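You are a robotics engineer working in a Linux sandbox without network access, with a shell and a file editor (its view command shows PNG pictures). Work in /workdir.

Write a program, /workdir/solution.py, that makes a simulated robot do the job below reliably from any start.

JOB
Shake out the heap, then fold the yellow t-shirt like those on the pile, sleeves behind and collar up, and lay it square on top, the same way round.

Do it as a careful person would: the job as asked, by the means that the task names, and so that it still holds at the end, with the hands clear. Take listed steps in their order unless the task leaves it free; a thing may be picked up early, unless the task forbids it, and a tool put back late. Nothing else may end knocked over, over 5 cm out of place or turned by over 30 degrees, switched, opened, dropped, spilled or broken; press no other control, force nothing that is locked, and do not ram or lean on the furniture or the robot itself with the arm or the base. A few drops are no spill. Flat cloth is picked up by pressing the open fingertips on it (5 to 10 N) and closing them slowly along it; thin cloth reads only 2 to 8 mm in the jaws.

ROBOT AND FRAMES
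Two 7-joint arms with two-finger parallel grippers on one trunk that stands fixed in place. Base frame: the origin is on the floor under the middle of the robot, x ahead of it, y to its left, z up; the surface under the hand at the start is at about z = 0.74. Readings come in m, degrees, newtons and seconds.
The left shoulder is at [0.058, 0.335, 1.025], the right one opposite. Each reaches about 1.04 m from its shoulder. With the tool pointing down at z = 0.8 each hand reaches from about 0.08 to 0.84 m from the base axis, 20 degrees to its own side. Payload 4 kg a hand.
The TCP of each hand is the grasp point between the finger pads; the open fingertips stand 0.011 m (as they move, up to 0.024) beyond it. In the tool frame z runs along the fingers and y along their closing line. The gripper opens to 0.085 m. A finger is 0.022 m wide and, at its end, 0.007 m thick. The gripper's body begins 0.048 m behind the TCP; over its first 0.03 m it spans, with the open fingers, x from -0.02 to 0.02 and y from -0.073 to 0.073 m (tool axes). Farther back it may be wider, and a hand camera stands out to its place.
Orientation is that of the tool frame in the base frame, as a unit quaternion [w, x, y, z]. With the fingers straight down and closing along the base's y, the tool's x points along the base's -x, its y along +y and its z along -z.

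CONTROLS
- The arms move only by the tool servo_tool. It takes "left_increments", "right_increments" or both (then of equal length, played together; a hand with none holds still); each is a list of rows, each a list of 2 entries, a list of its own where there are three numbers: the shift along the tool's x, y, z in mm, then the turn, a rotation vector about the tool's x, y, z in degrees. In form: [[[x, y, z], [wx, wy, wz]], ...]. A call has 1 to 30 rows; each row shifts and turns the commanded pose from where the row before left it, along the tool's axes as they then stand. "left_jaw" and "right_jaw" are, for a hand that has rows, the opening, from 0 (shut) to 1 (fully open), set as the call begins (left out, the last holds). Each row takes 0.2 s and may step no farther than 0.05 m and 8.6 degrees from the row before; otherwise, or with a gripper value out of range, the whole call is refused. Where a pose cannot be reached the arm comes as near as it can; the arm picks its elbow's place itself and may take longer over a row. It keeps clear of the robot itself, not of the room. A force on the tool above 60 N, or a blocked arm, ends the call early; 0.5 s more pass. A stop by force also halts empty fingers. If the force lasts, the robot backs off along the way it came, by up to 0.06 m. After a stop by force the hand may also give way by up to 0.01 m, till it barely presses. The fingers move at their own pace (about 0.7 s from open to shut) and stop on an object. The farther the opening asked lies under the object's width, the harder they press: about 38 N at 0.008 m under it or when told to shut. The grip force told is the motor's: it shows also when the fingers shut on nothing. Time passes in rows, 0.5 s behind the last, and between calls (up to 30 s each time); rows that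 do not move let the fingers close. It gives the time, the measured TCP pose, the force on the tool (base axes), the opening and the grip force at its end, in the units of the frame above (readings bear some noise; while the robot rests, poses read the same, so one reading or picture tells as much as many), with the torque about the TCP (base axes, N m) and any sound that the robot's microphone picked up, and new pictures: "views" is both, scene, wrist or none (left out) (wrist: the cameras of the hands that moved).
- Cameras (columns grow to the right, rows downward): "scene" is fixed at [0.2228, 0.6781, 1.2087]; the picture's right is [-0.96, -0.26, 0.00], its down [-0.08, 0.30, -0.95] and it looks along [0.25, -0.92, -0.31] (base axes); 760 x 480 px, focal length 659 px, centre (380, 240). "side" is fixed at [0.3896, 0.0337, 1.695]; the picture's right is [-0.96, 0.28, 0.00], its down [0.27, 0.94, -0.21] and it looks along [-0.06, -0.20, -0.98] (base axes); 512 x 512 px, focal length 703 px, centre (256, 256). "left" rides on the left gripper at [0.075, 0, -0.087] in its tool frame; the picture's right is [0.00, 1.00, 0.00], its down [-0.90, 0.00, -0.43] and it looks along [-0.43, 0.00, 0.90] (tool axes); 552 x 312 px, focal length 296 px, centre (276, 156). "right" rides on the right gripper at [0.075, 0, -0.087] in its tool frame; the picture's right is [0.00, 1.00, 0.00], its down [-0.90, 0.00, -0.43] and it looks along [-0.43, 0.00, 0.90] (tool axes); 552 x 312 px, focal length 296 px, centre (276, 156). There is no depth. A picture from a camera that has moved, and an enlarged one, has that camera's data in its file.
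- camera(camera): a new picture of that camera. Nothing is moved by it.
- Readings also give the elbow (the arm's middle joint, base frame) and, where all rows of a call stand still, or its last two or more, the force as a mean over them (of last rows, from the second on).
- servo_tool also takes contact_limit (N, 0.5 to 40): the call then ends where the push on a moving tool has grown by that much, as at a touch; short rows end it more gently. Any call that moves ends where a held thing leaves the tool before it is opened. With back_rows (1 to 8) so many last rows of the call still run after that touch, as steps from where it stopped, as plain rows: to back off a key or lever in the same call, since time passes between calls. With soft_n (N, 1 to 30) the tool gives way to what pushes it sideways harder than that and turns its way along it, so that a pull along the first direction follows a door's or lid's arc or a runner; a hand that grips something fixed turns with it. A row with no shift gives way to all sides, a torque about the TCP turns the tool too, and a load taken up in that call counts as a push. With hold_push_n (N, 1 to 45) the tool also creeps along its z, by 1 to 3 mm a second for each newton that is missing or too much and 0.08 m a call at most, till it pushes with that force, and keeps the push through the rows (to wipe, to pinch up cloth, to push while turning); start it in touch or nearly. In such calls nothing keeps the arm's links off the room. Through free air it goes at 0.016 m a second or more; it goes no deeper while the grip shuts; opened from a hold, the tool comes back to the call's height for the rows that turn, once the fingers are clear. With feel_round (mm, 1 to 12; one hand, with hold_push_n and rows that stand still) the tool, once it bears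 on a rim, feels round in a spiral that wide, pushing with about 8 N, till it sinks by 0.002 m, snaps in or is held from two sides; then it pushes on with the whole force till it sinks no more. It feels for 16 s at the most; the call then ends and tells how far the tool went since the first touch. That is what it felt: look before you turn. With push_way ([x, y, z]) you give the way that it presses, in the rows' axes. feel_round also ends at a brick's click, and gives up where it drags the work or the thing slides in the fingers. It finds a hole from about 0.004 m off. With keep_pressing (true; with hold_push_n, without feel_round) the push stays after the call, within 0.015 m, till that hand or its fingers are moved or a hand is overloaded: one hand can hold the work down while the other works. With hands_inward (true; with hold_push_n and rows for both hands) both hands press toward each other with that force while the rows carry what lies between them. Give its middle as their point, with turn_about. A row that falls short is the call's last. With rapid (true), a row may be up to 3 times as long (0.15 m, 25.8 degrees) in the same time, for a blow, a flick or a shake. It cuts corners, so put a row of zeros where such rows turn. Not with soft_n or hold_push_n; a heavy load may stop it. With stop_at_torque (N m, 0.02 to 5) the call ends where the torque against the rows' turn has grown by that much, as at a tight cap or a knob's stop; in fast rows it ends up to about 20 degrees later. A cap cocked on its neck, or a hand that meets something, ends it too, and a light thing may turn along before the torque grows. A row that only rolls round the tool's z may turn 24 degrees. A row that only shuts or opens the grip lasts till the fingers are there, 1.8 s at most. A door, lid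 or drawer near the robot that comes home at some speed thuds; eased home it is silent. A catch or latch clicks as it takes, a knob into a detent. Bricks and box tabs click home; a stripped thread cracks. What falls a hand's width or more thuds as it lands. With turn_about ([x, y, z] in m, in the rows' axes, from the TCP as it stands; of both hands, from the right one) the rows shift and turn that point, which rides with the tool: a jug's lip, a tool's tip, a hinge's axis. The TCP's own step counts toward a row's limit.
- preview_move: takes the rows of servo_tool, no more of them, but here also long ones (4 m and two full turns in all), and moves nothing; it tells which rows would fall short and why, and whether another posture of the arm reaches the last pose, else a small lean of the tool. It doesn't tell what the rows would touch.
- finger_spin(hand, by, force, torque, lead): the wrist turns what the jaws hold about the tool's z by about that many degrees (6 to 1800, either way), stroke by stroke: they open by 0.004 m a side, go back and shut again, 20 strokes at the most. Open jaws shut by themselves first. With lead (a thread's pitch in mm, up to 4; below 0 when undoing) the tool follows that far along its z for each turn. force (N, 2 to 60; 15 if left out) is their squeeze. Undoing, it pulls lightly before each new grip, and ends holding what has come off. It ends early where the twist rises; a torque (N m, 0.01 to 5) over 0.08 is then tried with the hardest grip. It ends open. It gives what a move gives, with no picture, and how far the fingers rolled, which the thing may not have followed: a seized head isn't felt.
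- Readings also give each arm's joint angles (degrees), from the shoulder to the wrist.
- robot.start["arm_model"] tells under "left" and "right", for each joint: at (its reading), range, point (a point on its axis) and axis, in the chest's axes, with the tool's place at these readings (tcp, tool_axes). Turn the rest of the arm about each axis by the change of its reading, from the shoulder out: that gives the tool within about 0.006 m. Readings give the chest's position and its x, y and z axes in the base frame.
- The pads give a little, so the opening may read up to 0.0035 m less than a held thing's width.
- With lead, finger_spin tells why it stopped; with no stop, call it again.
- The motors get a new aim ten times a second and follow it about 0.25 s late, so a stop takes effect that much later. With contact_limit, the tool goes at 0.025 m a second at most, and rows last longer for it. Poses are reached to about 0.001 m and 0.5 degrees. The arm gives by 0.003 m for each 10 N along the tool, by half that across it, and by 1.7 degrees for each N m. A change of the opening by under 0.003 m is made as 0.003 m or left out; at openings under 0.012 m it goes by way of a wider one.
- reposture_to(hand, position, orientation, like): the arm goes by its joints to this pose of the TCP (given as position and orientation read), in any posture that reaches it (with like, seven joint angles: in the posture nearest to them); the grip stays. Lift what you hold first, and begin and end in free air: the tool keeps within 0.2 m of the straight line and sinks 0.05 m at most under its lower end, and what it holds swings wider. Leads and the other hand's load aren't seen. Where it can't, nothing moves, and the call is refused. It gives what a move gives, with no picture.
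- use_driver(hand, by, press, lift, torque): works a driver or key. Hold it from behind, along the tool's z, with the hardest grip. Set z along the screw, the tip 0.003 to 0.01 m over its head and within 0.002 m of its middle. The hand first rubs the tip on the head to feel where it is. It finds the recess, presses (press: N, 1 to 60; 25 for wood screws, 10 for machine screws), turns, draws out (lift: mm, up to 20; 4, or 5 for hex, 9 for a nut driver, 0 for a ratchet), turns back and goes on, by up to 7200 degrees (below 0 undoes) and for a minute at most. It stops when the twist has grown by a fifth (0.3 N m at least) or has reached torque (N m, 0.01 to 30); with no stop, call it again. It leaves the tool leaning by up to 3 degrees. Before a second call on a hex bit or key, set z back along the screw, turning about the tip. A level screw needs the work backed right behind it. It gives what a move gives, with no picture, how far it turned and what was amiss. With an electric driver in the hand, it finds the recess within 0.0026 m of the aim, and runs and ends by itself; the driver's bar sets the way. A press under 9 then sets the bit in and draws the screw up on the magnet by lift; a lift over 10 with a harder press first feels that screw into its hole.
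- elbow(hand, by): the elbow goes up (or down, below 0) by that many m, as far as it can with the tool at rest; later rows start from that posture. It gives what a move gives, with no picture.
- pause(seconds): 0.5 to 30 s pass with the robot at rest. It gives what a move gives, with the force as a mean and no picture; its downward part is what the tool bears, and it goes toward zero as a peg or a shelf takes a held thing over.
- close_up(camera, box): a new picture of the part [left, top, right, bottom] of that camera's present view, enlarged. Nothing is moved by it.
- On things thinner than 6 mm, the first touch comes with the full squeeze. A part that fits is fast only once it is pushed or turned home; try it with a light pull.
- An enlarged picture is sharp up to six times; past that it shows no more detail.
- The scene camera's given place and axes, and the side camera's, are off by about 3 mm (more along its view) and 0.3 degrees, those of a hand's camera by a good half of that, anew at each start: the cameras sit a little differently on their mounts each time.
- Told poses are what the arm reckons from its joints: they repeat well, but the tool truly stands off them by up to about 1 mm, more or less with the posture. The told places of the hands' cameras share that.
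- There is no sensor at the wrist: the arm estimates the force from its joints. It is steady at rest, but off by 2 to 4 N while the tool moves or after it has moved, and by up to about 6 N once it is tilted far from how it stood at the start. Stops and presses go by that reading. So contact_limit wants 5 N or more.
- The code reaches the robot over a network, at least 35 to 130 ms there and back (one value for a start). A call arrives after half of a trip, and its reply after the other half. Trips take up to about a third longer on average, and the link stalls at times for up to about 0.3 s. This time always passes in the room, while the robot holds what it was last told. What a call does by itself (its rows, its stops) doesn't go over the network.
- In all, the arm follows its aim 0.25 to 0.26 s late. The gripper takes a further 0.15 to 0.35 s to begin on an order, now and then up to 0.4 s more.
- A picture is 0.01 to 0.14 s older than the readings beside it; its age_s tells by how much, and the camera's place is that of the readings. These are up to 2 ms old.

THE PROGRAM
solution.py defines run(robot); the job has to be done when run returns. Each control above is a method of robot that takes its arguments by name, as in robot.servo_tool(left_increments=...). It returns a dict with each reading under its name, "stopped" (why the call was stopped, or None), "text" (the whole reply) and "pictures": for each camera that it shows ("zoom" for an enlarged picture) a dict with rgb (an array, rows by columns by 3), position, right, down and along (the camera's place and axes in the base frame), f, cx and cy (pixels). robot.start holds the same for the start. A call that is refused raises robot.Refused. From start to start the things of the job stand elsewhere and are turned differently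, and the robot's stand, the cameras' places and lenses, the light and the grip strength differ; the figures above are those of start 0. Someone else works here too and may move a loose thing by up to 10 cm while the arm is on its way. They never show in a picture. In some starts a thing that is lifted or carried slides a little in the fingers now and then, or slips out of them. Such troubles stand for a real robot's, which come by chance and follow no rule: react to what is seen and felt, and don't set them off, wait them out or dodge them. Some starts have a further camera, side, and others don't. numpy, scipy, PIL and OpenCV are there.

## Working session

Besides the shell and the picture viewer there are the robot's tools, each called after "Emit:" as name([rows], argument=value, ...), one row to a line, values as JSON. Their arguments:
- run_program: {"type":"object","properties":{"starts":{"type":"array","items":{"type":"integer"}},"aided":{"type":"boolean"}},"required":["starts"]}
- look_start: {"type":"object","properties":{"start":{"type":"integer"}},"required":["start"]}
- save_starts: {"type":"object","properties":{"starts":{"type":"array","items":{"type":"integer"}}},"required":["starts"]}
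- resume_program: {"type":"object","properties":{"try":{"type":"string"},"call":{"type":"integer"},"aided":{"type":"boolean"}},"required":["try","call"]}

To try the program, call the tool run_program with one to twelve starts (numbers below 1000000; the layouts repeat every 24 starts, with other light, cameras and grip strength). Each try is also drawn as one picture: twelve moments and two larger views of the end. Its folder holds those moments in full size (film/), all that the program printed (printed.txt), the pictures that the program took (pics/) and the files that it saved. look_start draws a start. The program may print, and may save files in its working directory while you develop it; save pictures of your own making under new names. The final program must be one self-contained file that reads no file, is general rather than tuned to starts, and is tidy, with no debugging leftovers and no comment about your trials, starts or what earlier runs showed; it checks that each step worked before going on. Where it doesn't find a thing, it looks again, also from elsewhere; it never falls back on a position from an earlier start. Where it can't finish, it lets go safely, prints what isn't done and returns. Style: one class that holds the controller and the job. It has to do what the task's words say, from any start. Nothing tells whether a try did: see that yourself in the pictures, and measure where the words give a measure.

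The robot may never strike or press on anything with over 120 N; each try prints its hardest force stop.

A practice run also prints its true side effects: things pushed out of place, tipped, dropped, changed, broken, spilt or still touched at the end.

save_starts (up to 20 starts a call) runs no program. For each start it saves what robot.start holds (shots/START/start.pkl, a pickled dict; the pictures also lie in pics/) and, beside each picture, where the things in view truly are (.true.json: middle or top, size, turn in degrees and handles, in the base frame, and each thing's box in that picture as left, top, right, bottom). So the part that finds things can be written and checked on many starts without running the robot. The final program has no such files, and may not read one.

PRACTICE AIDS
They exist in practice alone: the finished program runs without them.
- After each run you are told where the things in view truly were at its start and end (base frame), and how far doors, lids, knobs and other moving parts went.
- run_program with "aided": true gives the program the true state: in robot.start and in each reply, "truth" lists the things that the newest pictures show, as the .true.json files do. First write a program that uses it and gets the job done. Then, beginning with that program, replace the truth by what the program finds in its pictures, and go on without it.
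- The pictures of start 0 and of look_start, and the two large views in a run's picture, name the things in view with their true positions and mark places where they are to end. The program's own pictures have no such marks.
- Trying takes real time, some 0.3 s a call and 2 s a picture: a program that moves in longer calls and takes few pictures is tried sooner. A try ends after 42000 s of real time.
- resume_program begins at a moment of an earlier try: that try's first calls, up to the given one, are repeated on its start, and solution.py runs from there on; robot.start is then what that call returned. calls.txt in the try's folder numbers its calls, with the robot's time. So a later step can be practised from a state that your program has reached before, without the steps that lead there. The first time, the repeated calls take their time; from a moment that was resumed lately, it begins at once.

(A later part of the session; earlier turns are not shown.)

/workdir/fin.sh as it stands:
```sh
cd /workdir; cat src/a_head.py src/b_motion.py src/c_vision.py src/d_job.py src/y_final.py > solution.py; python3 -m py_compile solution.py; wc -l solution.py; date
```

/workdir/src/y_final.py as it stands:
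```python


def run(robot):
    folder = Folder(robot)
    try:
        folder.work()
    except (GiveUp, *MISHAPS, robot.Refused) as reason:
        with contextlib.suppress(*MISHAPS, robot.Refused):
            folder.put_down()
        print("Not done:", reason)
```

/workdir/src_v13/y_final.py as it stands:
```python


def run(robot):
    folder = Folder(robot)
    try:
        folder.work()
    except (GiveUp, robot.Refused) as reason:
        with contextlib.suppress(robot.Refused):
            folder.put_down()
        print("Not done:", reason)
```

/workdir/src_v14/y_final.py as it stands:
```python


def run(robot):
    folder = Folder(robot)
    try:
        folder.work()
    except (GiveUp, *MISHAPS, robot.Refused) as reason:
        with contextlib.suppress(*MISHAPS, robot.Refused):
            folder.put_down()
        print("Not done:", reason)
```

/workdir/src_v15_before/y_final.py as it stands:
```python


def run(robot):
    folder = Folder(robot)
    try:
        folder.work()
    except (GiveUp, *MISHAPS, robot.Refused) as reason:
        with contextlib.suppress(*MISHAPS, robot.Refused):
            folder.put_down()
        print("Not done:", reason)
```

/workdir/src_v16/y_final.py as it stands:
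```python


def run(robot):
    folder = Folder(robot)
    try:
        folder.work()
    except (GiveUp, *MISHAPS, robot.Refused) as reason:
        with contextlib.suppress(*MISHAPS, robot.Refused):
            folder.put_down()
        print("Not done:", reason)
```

View /workdir/r25a.png

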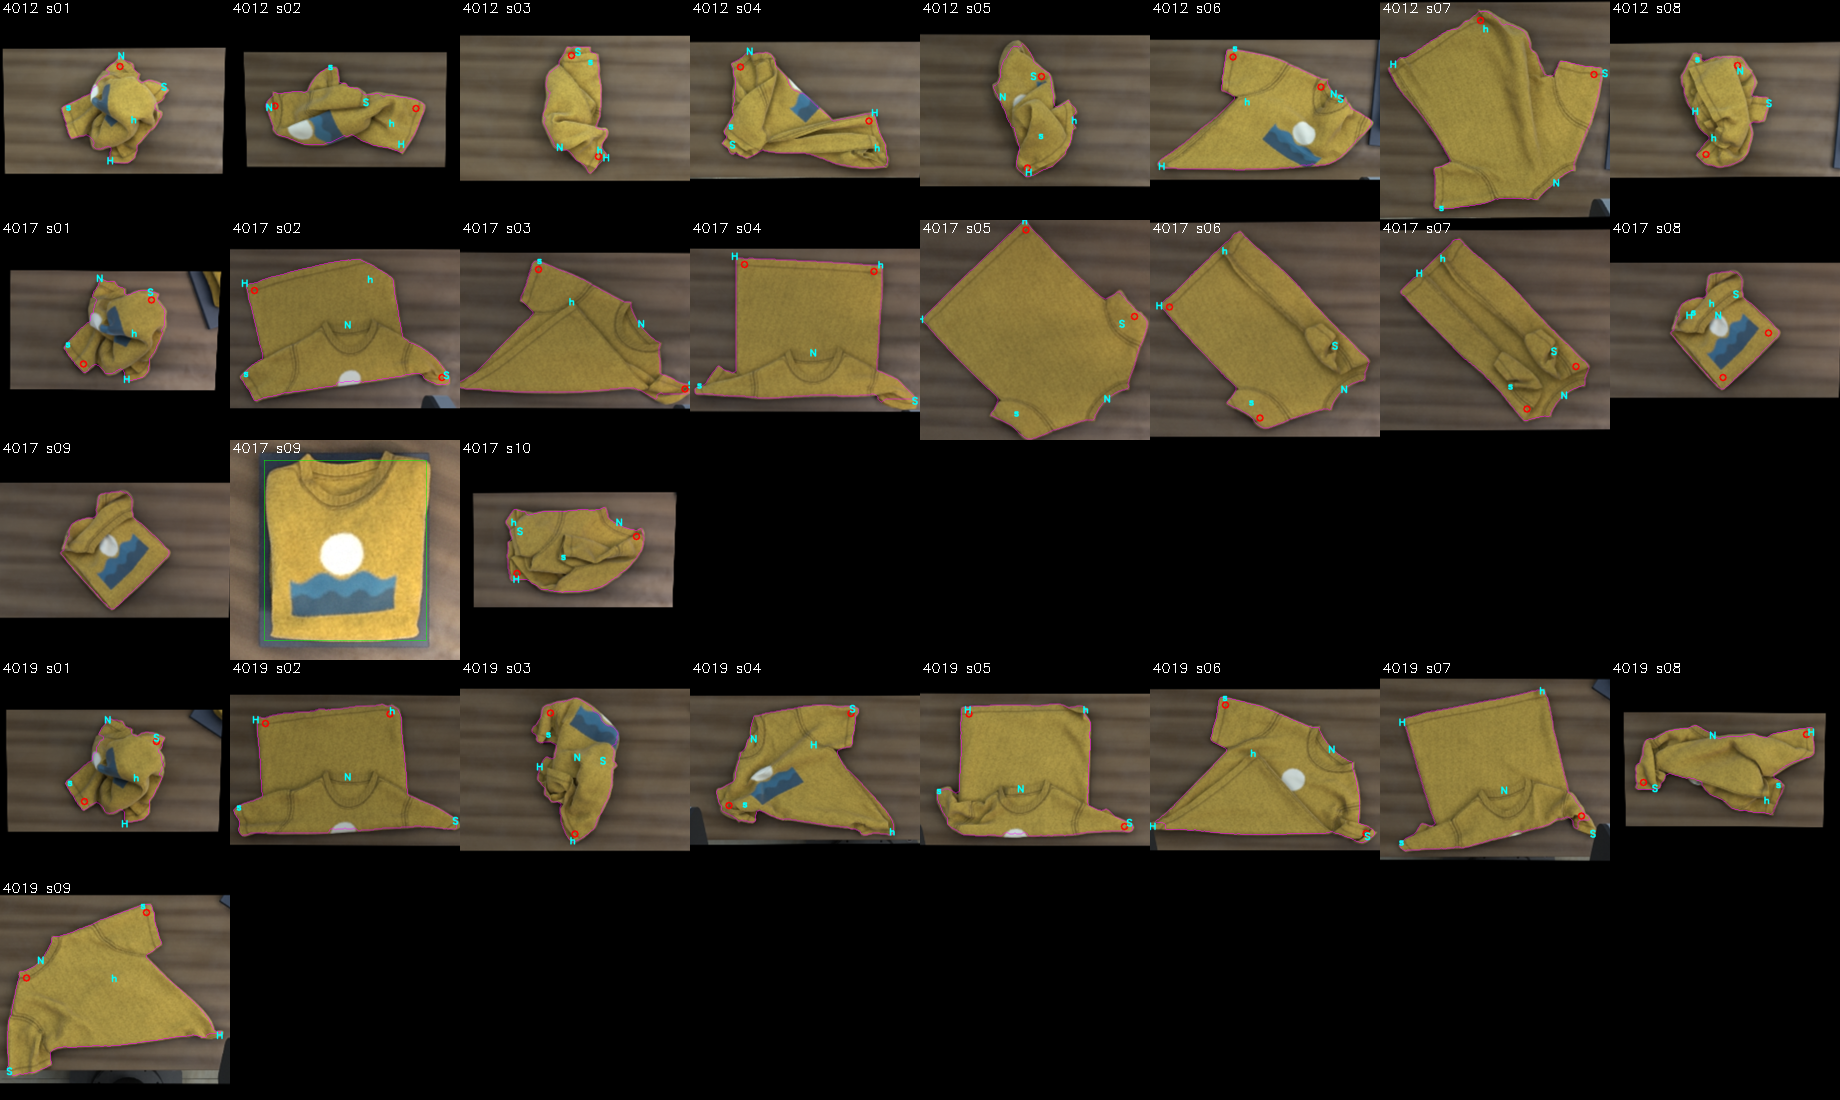

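View /workdir/r25b.png

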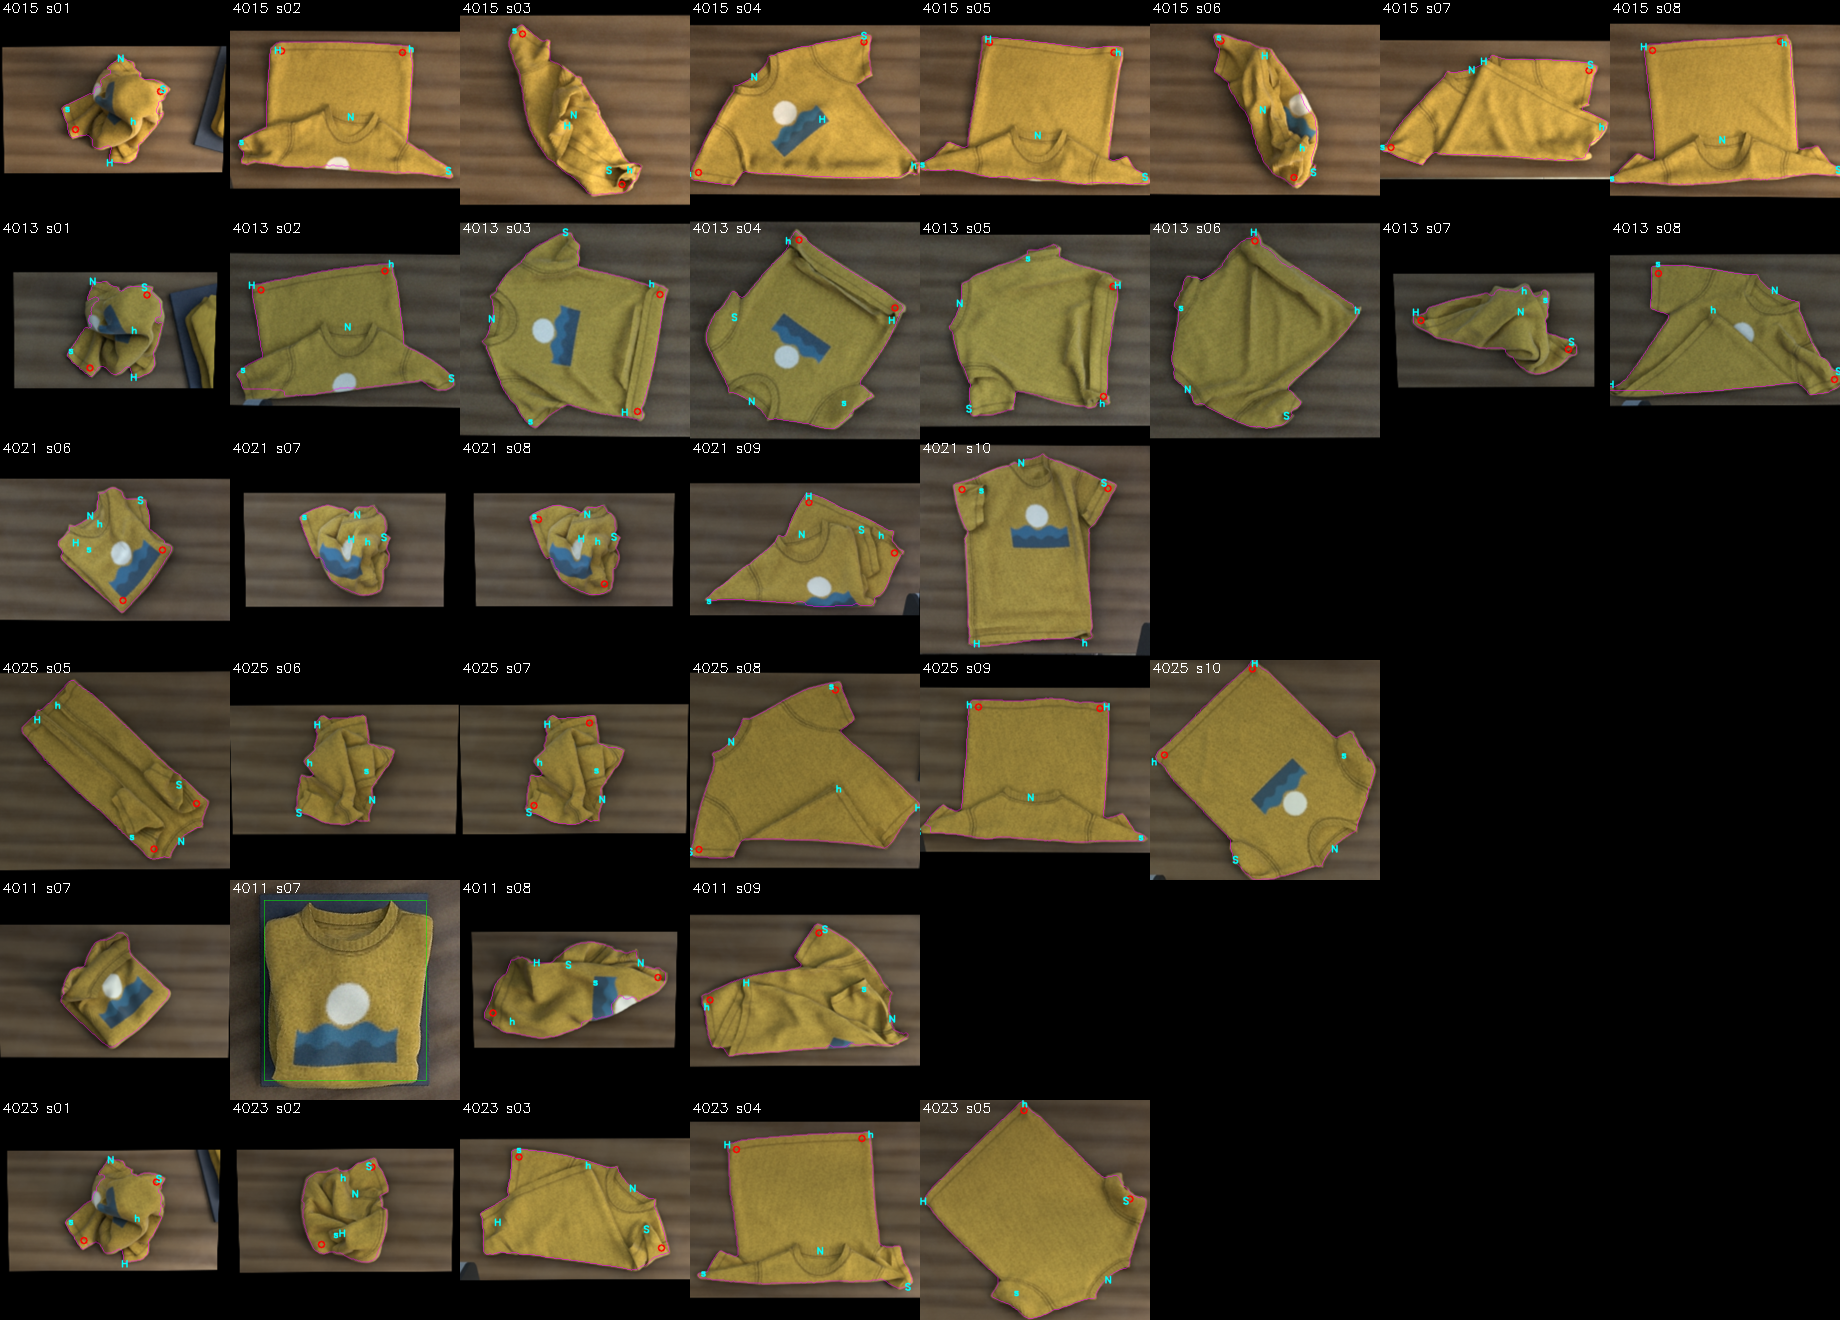

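```bash
cd /workdir; grep -E "NOTE (hem|WAY)|NOPLAN|PINCH" runs/025_start4019/log.txt | cut -c1-170 | awk '/NOPLAN/{n++; if(n<3)print; next}{n=0; print}'; echo; grep -B6 "PRINT" runs/025_start4012/log.txt | cut -c1-330; echo;  grep -E "NOTE (hem|WAY)" runs/025_start4012/log.txt runs/025_start4017/log.txt runs/025_start4021/log.txt | cut -c1-170
```

```text
[   87  32.0] NOTE hem None
[   87  32.0] PINCH {'l': ([0.383, 0.085], 0, 0), 'r': ([0.503, -0.059], 0, 0)}
[ 1035  67.1] NOTE WAY corners
[ 1055  72.5] NOTE hem R([0.378 0.149] -174.6 L0.262 W0.288)
[ 1055  72.5] PINCH {'r': ([0.5, 0.037], 0, 0), 'l': ([0.482, 0.286], 0, 0)}
[ 2526 129.2] NOTE hem None
[ 2526 129.2] PINCH {'l': ([0.548, 0.157], 0, 0), 'r': ([0.307, 0.109], 0, 0)}
[ 3581 162.3] NOTE WAY corners
[ 3592 165.5] NOTE hem None
[ 3592 165.5] PINCH {'l': ([0.283, 0.325], 0, 12), 'r': ([0.467, 0.081], 0, 0)}
[ 4408 197.7] NOTE WAY corners
[ 4420 201.6] NOTE hem None
[ 4420 201.6] PINCH {'l': ([0.503, 0.279], 0, 0), 'r': ([0.277, -0.032], 0, 0)}
[ 5143 234.2] NOTE WAY corners
[ 5160 239.1] NOTE hem None
[ 5160 239.1] PINCH {'l': ([0.521, 0.226], 0, 0), 'r': ([0.265, -0.055], 0, 0)}
[ 5844 270.6] NOTE WAY corners
[ 5862 275.5] NOTE hem R([0.382 0.079] -168.9 L0.286 W0.289)
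[ 5862 275.5] PINCH {'l': ([0.297, -0.105], 0, 0)}
[ 6466 303.4] NOTE WAY toss
[ 6491 308.0] NOTE hem None
[ 6491 308.0] PINCH {'l': ([0.41, 0.336], 0, 0), 'r': ([0.506, 0.009], 0, 0)}
[ 6951 341.1] NOTE WAY corners
[ 6965 346.7] NOTE hem None
[ 6965 346.7] PINCH {'l': ([0.399, 0.26], 0, 0), 'r': ([0.531, 0.021], 0, 0)}
[ 7376 381.2] NOTE WAY corners

[  872  72.7] #25 servo_tool rows=8 {'rapid': True} | l 0.6033 0.3451 0.8643 E 0.35 0.50 1.28 F 0.0 2.1 0.2 w 30.4 | r 0.6007 0.0618 0.8673 E 0.39 -0.16 1.23 F 0.1 0.1 1.1 w 30.4 
[  891  74.1] #26 servo_tool rows=4 {} | l 0.6040 0.3448 0.7664 E 0.38 0.51 1.23 F -1.5 1.9 4.9 w 30.8 | r 0.6018 0.0615 0.7680 E 0.41 -0.16 1.19 F 1.9 1.0 2.3 w 30.4 
[  923  75.3] #27 servo_tool rows=3 {'hold_push_n': 7.0} | l 0.6041 0.3448 0.7662 E 0.38 0.51 1.23 F -2.0 2.1 6.5 w 30.8 | r 0.6018 0.0617 0.7670 E 0.41 -0.16 1.19 F 1.0 1.4 4.9 w 30.4 
[ 1133  81.1] #28 servo_tool rows=2 {'hold_push_n': 7.0} | l 0.6045 0.3446 0.7671 E 0.38 0.51 1.23 F 0.9 1.3 7.1 w 4.8 | r 0.6021 0.0626 0.7674 E 0.41 -0.16 1.19 F -0.8 0.7 6.6 w 6.0 
[ 1133  81.1] NOTE held [0.0048, 0.006]  (0, 0)
[ 1173  82.5] #29 servo_tool rows=7 {'rapid': True} | l 0.6038 0.3446 0.9045 E 0.34 0.49 1.29 F 0.4 0.6 0.4 w 0.0 | r 0.5990 0.0617 0.9052 E 0.38 -0.16 1.24 F 0.6 -0.8 -0.2 w 5.2 ODD {'stopped': 'stopped in row 3 (left hand): the held thing left the tool; '}
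[ 1173  82.5] PRINT Shaking out anew: the cloth is not in the fingers
--
[ 2959 148.9] #58 servo_tool rows=4 {} | l 0.5816 0.2483 0.7677 E 0.38 0.34 1.30 F 0.4 -0.4 -0.2 w 30.4 | r 0.4731 -0.0194 0.7676 E 0.37 -0.22 1.29 F 2.0 0.4 0.7 w 30.0 
[ 2996 150.2] #59 servo_tool rows=3 {'hold_push_n': 7.0} | l 0.5822 0.2483 0.7652 E 0.38 0.33 1.30 F -0.9 0.2 7.5 w 30.8 | r 0.4735 -0.0191 0.7658 E 0.37 -0.22 1.29 F 0.8 -0.6 6.8 w 30.4 
[ 3239 156.0] #60 servo_tool rows=2 {'hold_push_n': 7.0} | l 0.5822 0.2486 0.7659 E 0.38 0.33 1.30 F -0.8 0.7 6.3 w 4.4 | r 0.4739 -0.0179 0.7665 E 0.37 -0.22 1.29 F 0.5 0.6 7.1 w 3.2 
[ 3239 156.0] NOTE held [0.0044, 0.0032]  (0, 0)
[ 3353 159.2] #61 servo_tool rows=8 {'rapid': True} | l 0.5976 0.2399 1.1881 E 0.28 0.32 1.38 F 0.0 1.0 -0.1 w 3.6 | r 0.5974 -0.0380 1.1873 E 0.32 -0.25 1.35 F 0.2 -0.4 1.7 w 2.7 
[ 3472 163.8] #62 servo_tool rows=19 {'contact_limit': 5.0} | l 0.5971 0.3338 1.1884 E 0.27 0.36 1.39 F -0.3 1.9 0.3 w 0.0 | r 0.5994 -0.1300 1.1889 E 0.32 -0.29 1.36 F 1.0 -0.2 0.1 w 2.7 ODD {'stopped': 'stopped in row 19 (left hand): the held thing left the tool;'}
[ 3472 163.8] PRINT Shaking out anew: the cloth is not in the fingers
--
[ 5599 278.4] #110 servo_tool rows=2 {'hold_push_n': 7.0} | l 0.7582 0.1085 0.7681 E 0.46 0.24 1.12 F 0.9 1.4 7.4 w 3.2 | r 0.6501 -0.1280 0.7663 E 0.46 -0.37 1.14 F -0.8 0.2 7.5 w 3.2 
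[ 5599 278.4] NOTE held [0.0032, 0.0032]  (0, 0)
[ 5666 280.9] #111 servo_tool rows=9 {'rapid': True} | l 0.5974 0.2272 1.1903 E 0.31 0.37 1.36 F 0.1 1.7 0.2 w 2.7 | r 0.5943 -0.0283 1.1888 E 0.35 -0.27 1.32 F 0.9 -0.2 0.0 w 2.7 
[ 5756 285.0] #112 servo_tool rows=22 {'contact_limit': 5.0} | l 0.5976 0.3147 1.1900 E 0.30 0.41 1.36 F 1.9 1.7 -1.3 w 2.0 | r 0.5963 -0.1157 1.1891 E 0.35 -0.32 1.33 F 0.5 -0.2 0.7 w 1.2 ODD {'stopped': 'stopped in row 19 (right hand): the held thing left the tool'}
[ 5756 285.0] NOTE span 0.417
[ 5767 285.8] #113 servo_tool rows=1 {} | l 0.5974 0.3105 1.1934 E 0.30 0.40 1.36 F 0.1 0.4 -0.4 w 2.0 | r 0.5955 -0.1086 1.1932 E 0.35 -0.30 1.33 F -0.4 -0.3 1.2 w 0.0 
[ 5767 285.8] PRINT Shaking out anew: the cloth is not in the fingers

runs/025_start4012/log.txt:[   89  34.0] NOTE hem None
runs/025_start4012/log.txt:[  861  68.4] NOTE hem None
runs/025_start4012/log.txt:[ 1589 105.8] NOTE hem None
runs/025_start4012/log.txt:[ 2905 140.9] NOTE WAY corners
runs/025_start4012/log.txt:[ 2929 144.0] NOTE hem None
runs/025_start4012/log.txt:[ 3758 187.6] NOTE hem None
runs/025_start4012/log.txt:[ 4735 225.9] NOTE WAY corners
runs/025_start4012/log.txt:[ 4751 229.7] NOTE hem None
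runs/025_start4012/log.txt:[ 5350 260.0] NOTE WAY corners
runs/025_start4012/log.txt:[ 5371 265.4] NOTE hem None
runs/025_start4012/log.txt:[ 6042 312.8] NOTE hem None
runs/025_start4012/log.txt:[ 6816 349.1] NOTE WAY corners
runs/025_start4017/log.txt:[   90  33.0] NOTE hem None
runs/025_start4017/log.txt:[  822  61.2] NOTE WAY corners
runs/025_start4017/log.txt:[  836  65.3] NOTE hem None
runs/025_start4017/log.txt:[ 1592  97.5] NOTE WAY corners
runs/025_start4017/log.txt:[ 1610 101.8] NOTE hem None
runs/025_start4017/log.txt:[ 2405 132.4] NOTE WAY corners
runs/025_start4017/log.txt:[ 2415 135.5] NOTE hem R([0.442 0.045] 176.9 L0.279 W0.293)
runs/025_start4017/log.txt:[ 3078 168.4] NOTE WAY hem
runs/025_start4017/log.txt:[ 3098 172.5] NOTE hem R([0.523 0.062] -136.1 L0.387 W0.287)
runs/025_start4017/log.txt:[ 6025 336.2] NOTE hem None
runs/025_start4017/log.txt:[ 6573 365.0] NOTE WAY corners
runs/025_start4021/log.txt:[   91  33.4] NOTE hem None
runs/025_start4021/log.txt:[  904  63.5] NOTE WAY corners
runs/025_start4021/log.txt:[  923  68.9] NOTE hem R([0.376 0.126] -176.1 L0.257 W0.286)
runs/025_start4021/log.txt:[ 1728 104.3] NOTE WAY hem
runs/025_start4021/log.txt:[ 1744 108.6] NOTE hem R([0.484 0.127] -135.0 L0.383 W0.282)
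runs/025_start4021/log.txt:[ 4796 262.8] NOTE hem None
runs/025_start4021/log.txt:[ 5899 302.0] NOTE WAY corners
runs/025_start4021/log.txt:[ 5917 306.0] NOTE hem None
runs/025_start4021/log.txt:[ 6560 340.6] NOTE WAY corners
runs/025_start4021/log.txt:[ 6593 347.2] NOTE hem None
```

```bash
cd /workdir; sh fin.sh; python3 - <<'EOF'
import glob,numpy as np,cv2
fs=[]
for s in (4022,4046,4009,4011,4017,4023):
    fs+=glob.glob(f'runs/025_start{s}/s*_end.png')
ims=[cv2.imread(f) for f in fs]
for im,f in zip(ims,fs): cv2.putText(im,f.split('start')[1][:4],(4,18),0,.6,(255,255,255),2)
cv2.imwrite('e25.png',np.vstack([np.hstack(ims[:3]),np.hstack(ims[3:6])]))
EOF
```

```text
1326 solution.py
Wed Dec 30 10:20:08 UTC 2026
```

View /workdir/e25.png

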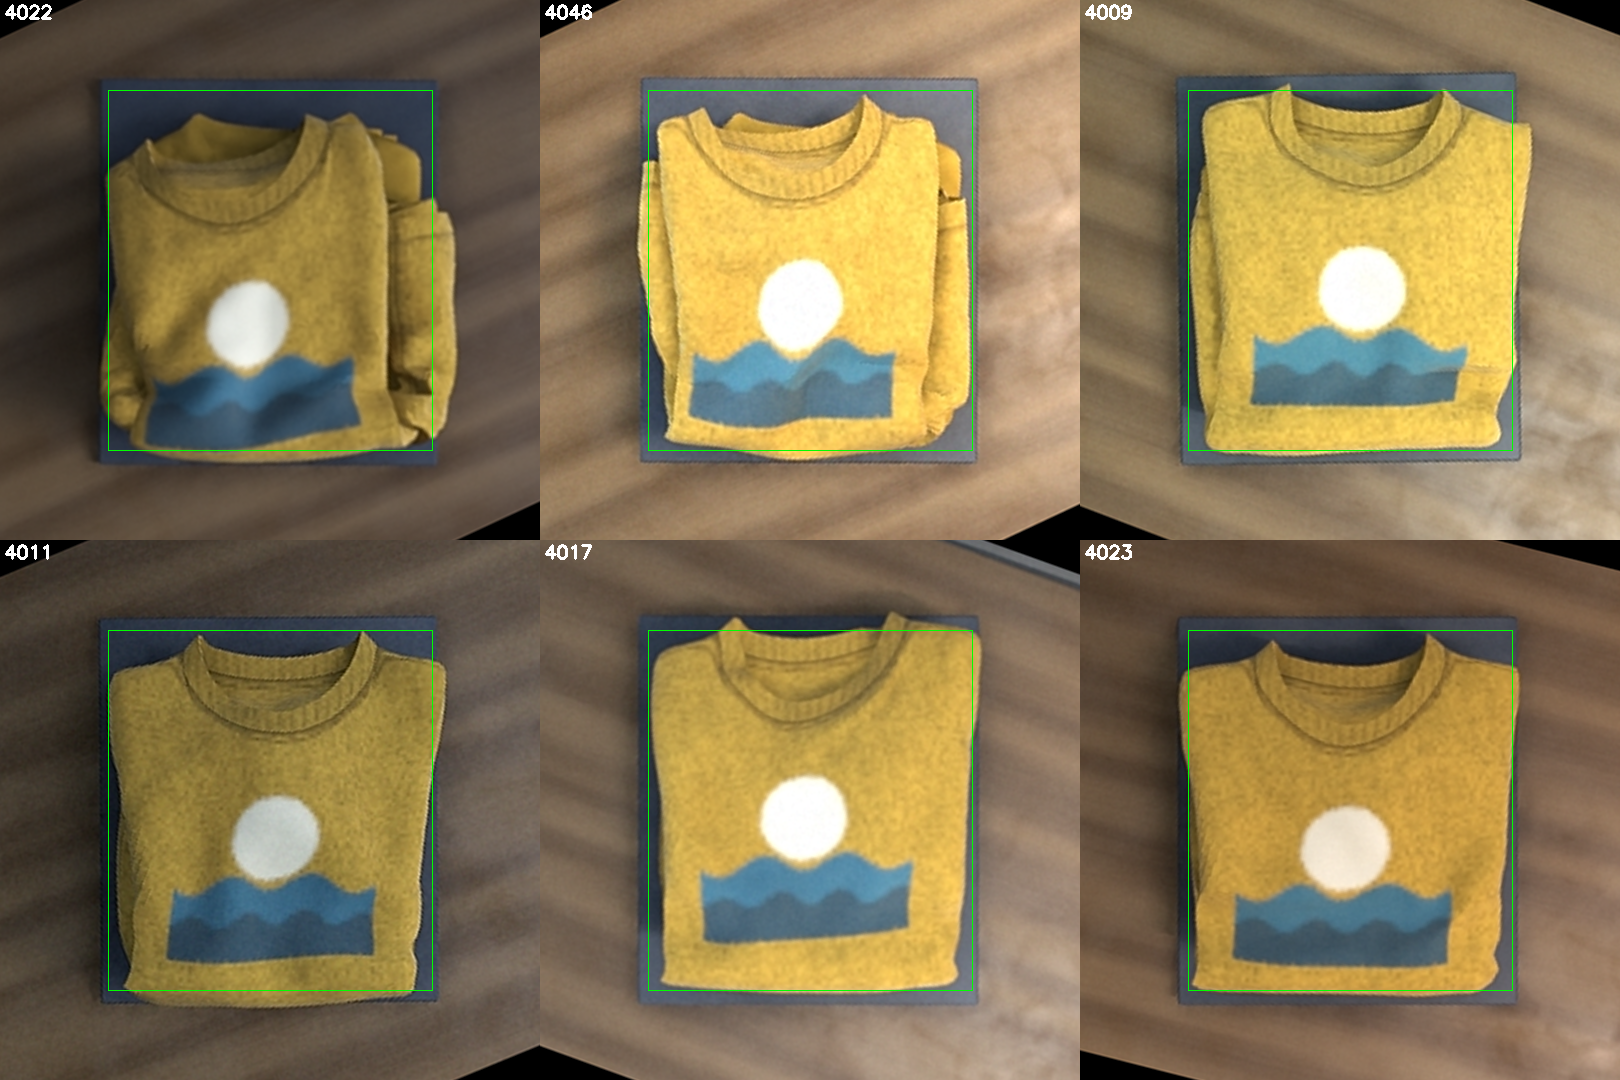

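```bash
cd /workdir; python3 - <<'EOF'
import glob,numpy as np,cv2
rows=[]
for s in (4022,4046):
    fs=sorted(glob.glob(f'runs/025_start{s}/s[0-9][0-9].png'))[2:]
    ims=[cv2.resize(cv2.imread(f)[20:520,20:520],(320,320),interpolation=cv2.INTER_AREA) for f in fs]
    for im,f in zip(ims,fs): cv2.putText(im,f'{s} '+f[-7:-4],(4,18),0,.5,(255,255,255),1)
    while len(ims)%6: ims.append(ims[0]*0)
    rows+=[np.hstack(ims[k:k+6]) for k in range(0,len(ims),6)]
cv2.imwrite('l14.png',np.vstack(rows))
EOF
for s in 4022 4046; do grep -E "NOTE (side|flat|packet|draw|held|pile|smooth)|PINCH" runs/025_start$s/log.txt | cut -c1-170; echo; done
```

```text
[   80  31.2] PINCH {'l': ([0.584, 0.407], 0, 0), 'r': ([0.727, 0.289], 70, 39)}
[  459  43.2] NOTE held [0.0041, 0.0027]  (0, 0)
[ 1128  71.1] PINCH {'r': ([0.704, 0.333], 30, 42), 'l': ([0.68, 0.574], 0, 0)}
[ 1269  79.8] NOTE held [0.0036, 0.0032]  (0, 0)
[ 1779 105.3] NOTE flat R([0.66  0.349] 164.0 L0.385 W0.286) call 40
[ 1779 105.3] PINCH {'l': ([0.519, 0.229], 0, 0)}
[ 2045 117.1] NOTE held [0.0044]  (0)
[ 2239 127.2] PINCH {'l': ([0.764, 0.191], 0, 3)}
[ 2343 134.0] NOTE held [0.0036]  (0)
[ 2498 143.5] NOTE side R([0.658 0.345] 163.8 L0.385 W0.286) strip R([0.671 0.383] 157.6 L0.386 W0.233) call 60
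[ 2498 143.5] PINCH {'l': ([0.605, 0.532], 0, 0)}
[ 2606 150.4] NOTE held [0.0024]  (0)
[ 2778 158.1] PINCH {'l': ([0.831, 0.442], 0, 15)}
[ 2874 165.0] NOTE held [0.0015]  (0)
[ 3046 173.2] NOTE side R([0.656 0.347] 164.6 L0.385 W0.286) strip R([0.652 0.35 ] 166.3 L0.381 W0.155) call 80
[ 3046 173.2] NOTE draw 0.12
[ 3046 173.2] PINCH {'r': ([0.492, 0.335], 0, 18), 'l': ([0.519, 0.44], 0, 0)}
[ 3369 185.0] NOTE held [0.0044, 0.0027]  (0, 0)
[ 3789 203.1] NOTE pile R([0.663 0.03 ] -24.5 L0.184 W0.173) call 90
[ 3807 207.7] NOTE packet fit R([0.634 0.348] -13.2 L0.174 W0.169) 0.004
[ 3807 207.7] NOTE packet R([0.645 0.344] -13.2 L0.192 W0.179)
[ 3807 207.7] PINCH {'l': ([0.587, 0.431], 0, 0), 'r': ([0.554, 0.291], 0, 18)}
[ 4023 216.7] NOTE held [0.0071, 0.0071]  (0, 0)
[ 4557 233.8] NOTE smooth 0.006
[ 4557 233.8] NOTE smooth 0.006

[   80  32.1] PINCH {'l': ([0.58, 0.403], 0, 0), 'r': ([0.723, 0.285], 60, 42)}
[  236  40.7] NOTE held [0.0043, 0.0019]  (0, 0)
[  844  67.5] PINCH {'r': ([0.697, 0.312], 20, 39), 'l': ([0.657, 0.553], 0, 0)}
[  930  76.1] NOTE held [0.0029, 0.0029]  (0, 0)
[ 1373  99.2] NOTE flat R([0.659 0.345] 168.1 L0.389 W0.286) call 40
[ 1373  99.2] PINCH {'l': ([0.525, 0.212], 0, 0)}
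[ 1609 111.0] NOTE held [0.0065]  (0)
[ 1777 119.5] PINCH {'l': ([0.776, 0.194], 0, 6)}
[ 1907 127.2] NOTE held [0.0036]  (0)
[ 2058 135.2] NOTE side R([0.658 0.343] 167.9 L0.389 W0.286) strip R([0.67  0.381] 160.3 L0.389 W0.233) call 60
[ 2058 135.2] PINCH {'l': ([0.59, 0.521], 0, 0)}
[ 2160 141.8] NOTE held [0.0043]  (0)
[ 2344 149.5] PINCH {'l': ([0.826, 0.437], 0, 12)}
[ 2429 157.3] NOTE held [0.0019]  (0)
[ 2558 166.1] NOTE side R([0.657 0.346] 169.0 L0.389 W0.286) strip R([0.656 0.343] 168.2 L0.385 W0.147) call 80
[ 2558 166.1] NOTE draw 0.12
[ 2558 166.1] PINCH {'r': ([0.494, 0.324], 0, 15), 'l': ([0.516, 0.425], 0, 0)}
[ 2737 175.4] NOTE held [0.0036, 0.0029]  (0, 0)
[ 3289 191.6] NOTE pile R([0.667 0.024] -24.6 L0.184 W0.173) call 90
[ 3311 196.6] NOTE packet fit R([0.64 0.34] -4.9 L0.183 W0.164) 0.004
[ 3311 196.6] NOTE packet R([0.647 0.334] -10.4 L0.192 W0.167)
[ 3311 196.6] PINCH {'l': ([0.583, 0.412], 0, 0), 'r': ([0.559, 0.283], 0, 18)}
[ 3518 204.8] NOTE held [0.0076, 0.0089]  (0, 0)
[ 4087 222.2] NOTE smooth 0.011
[ 4087 222.2] NOTE smooth 0.011
```

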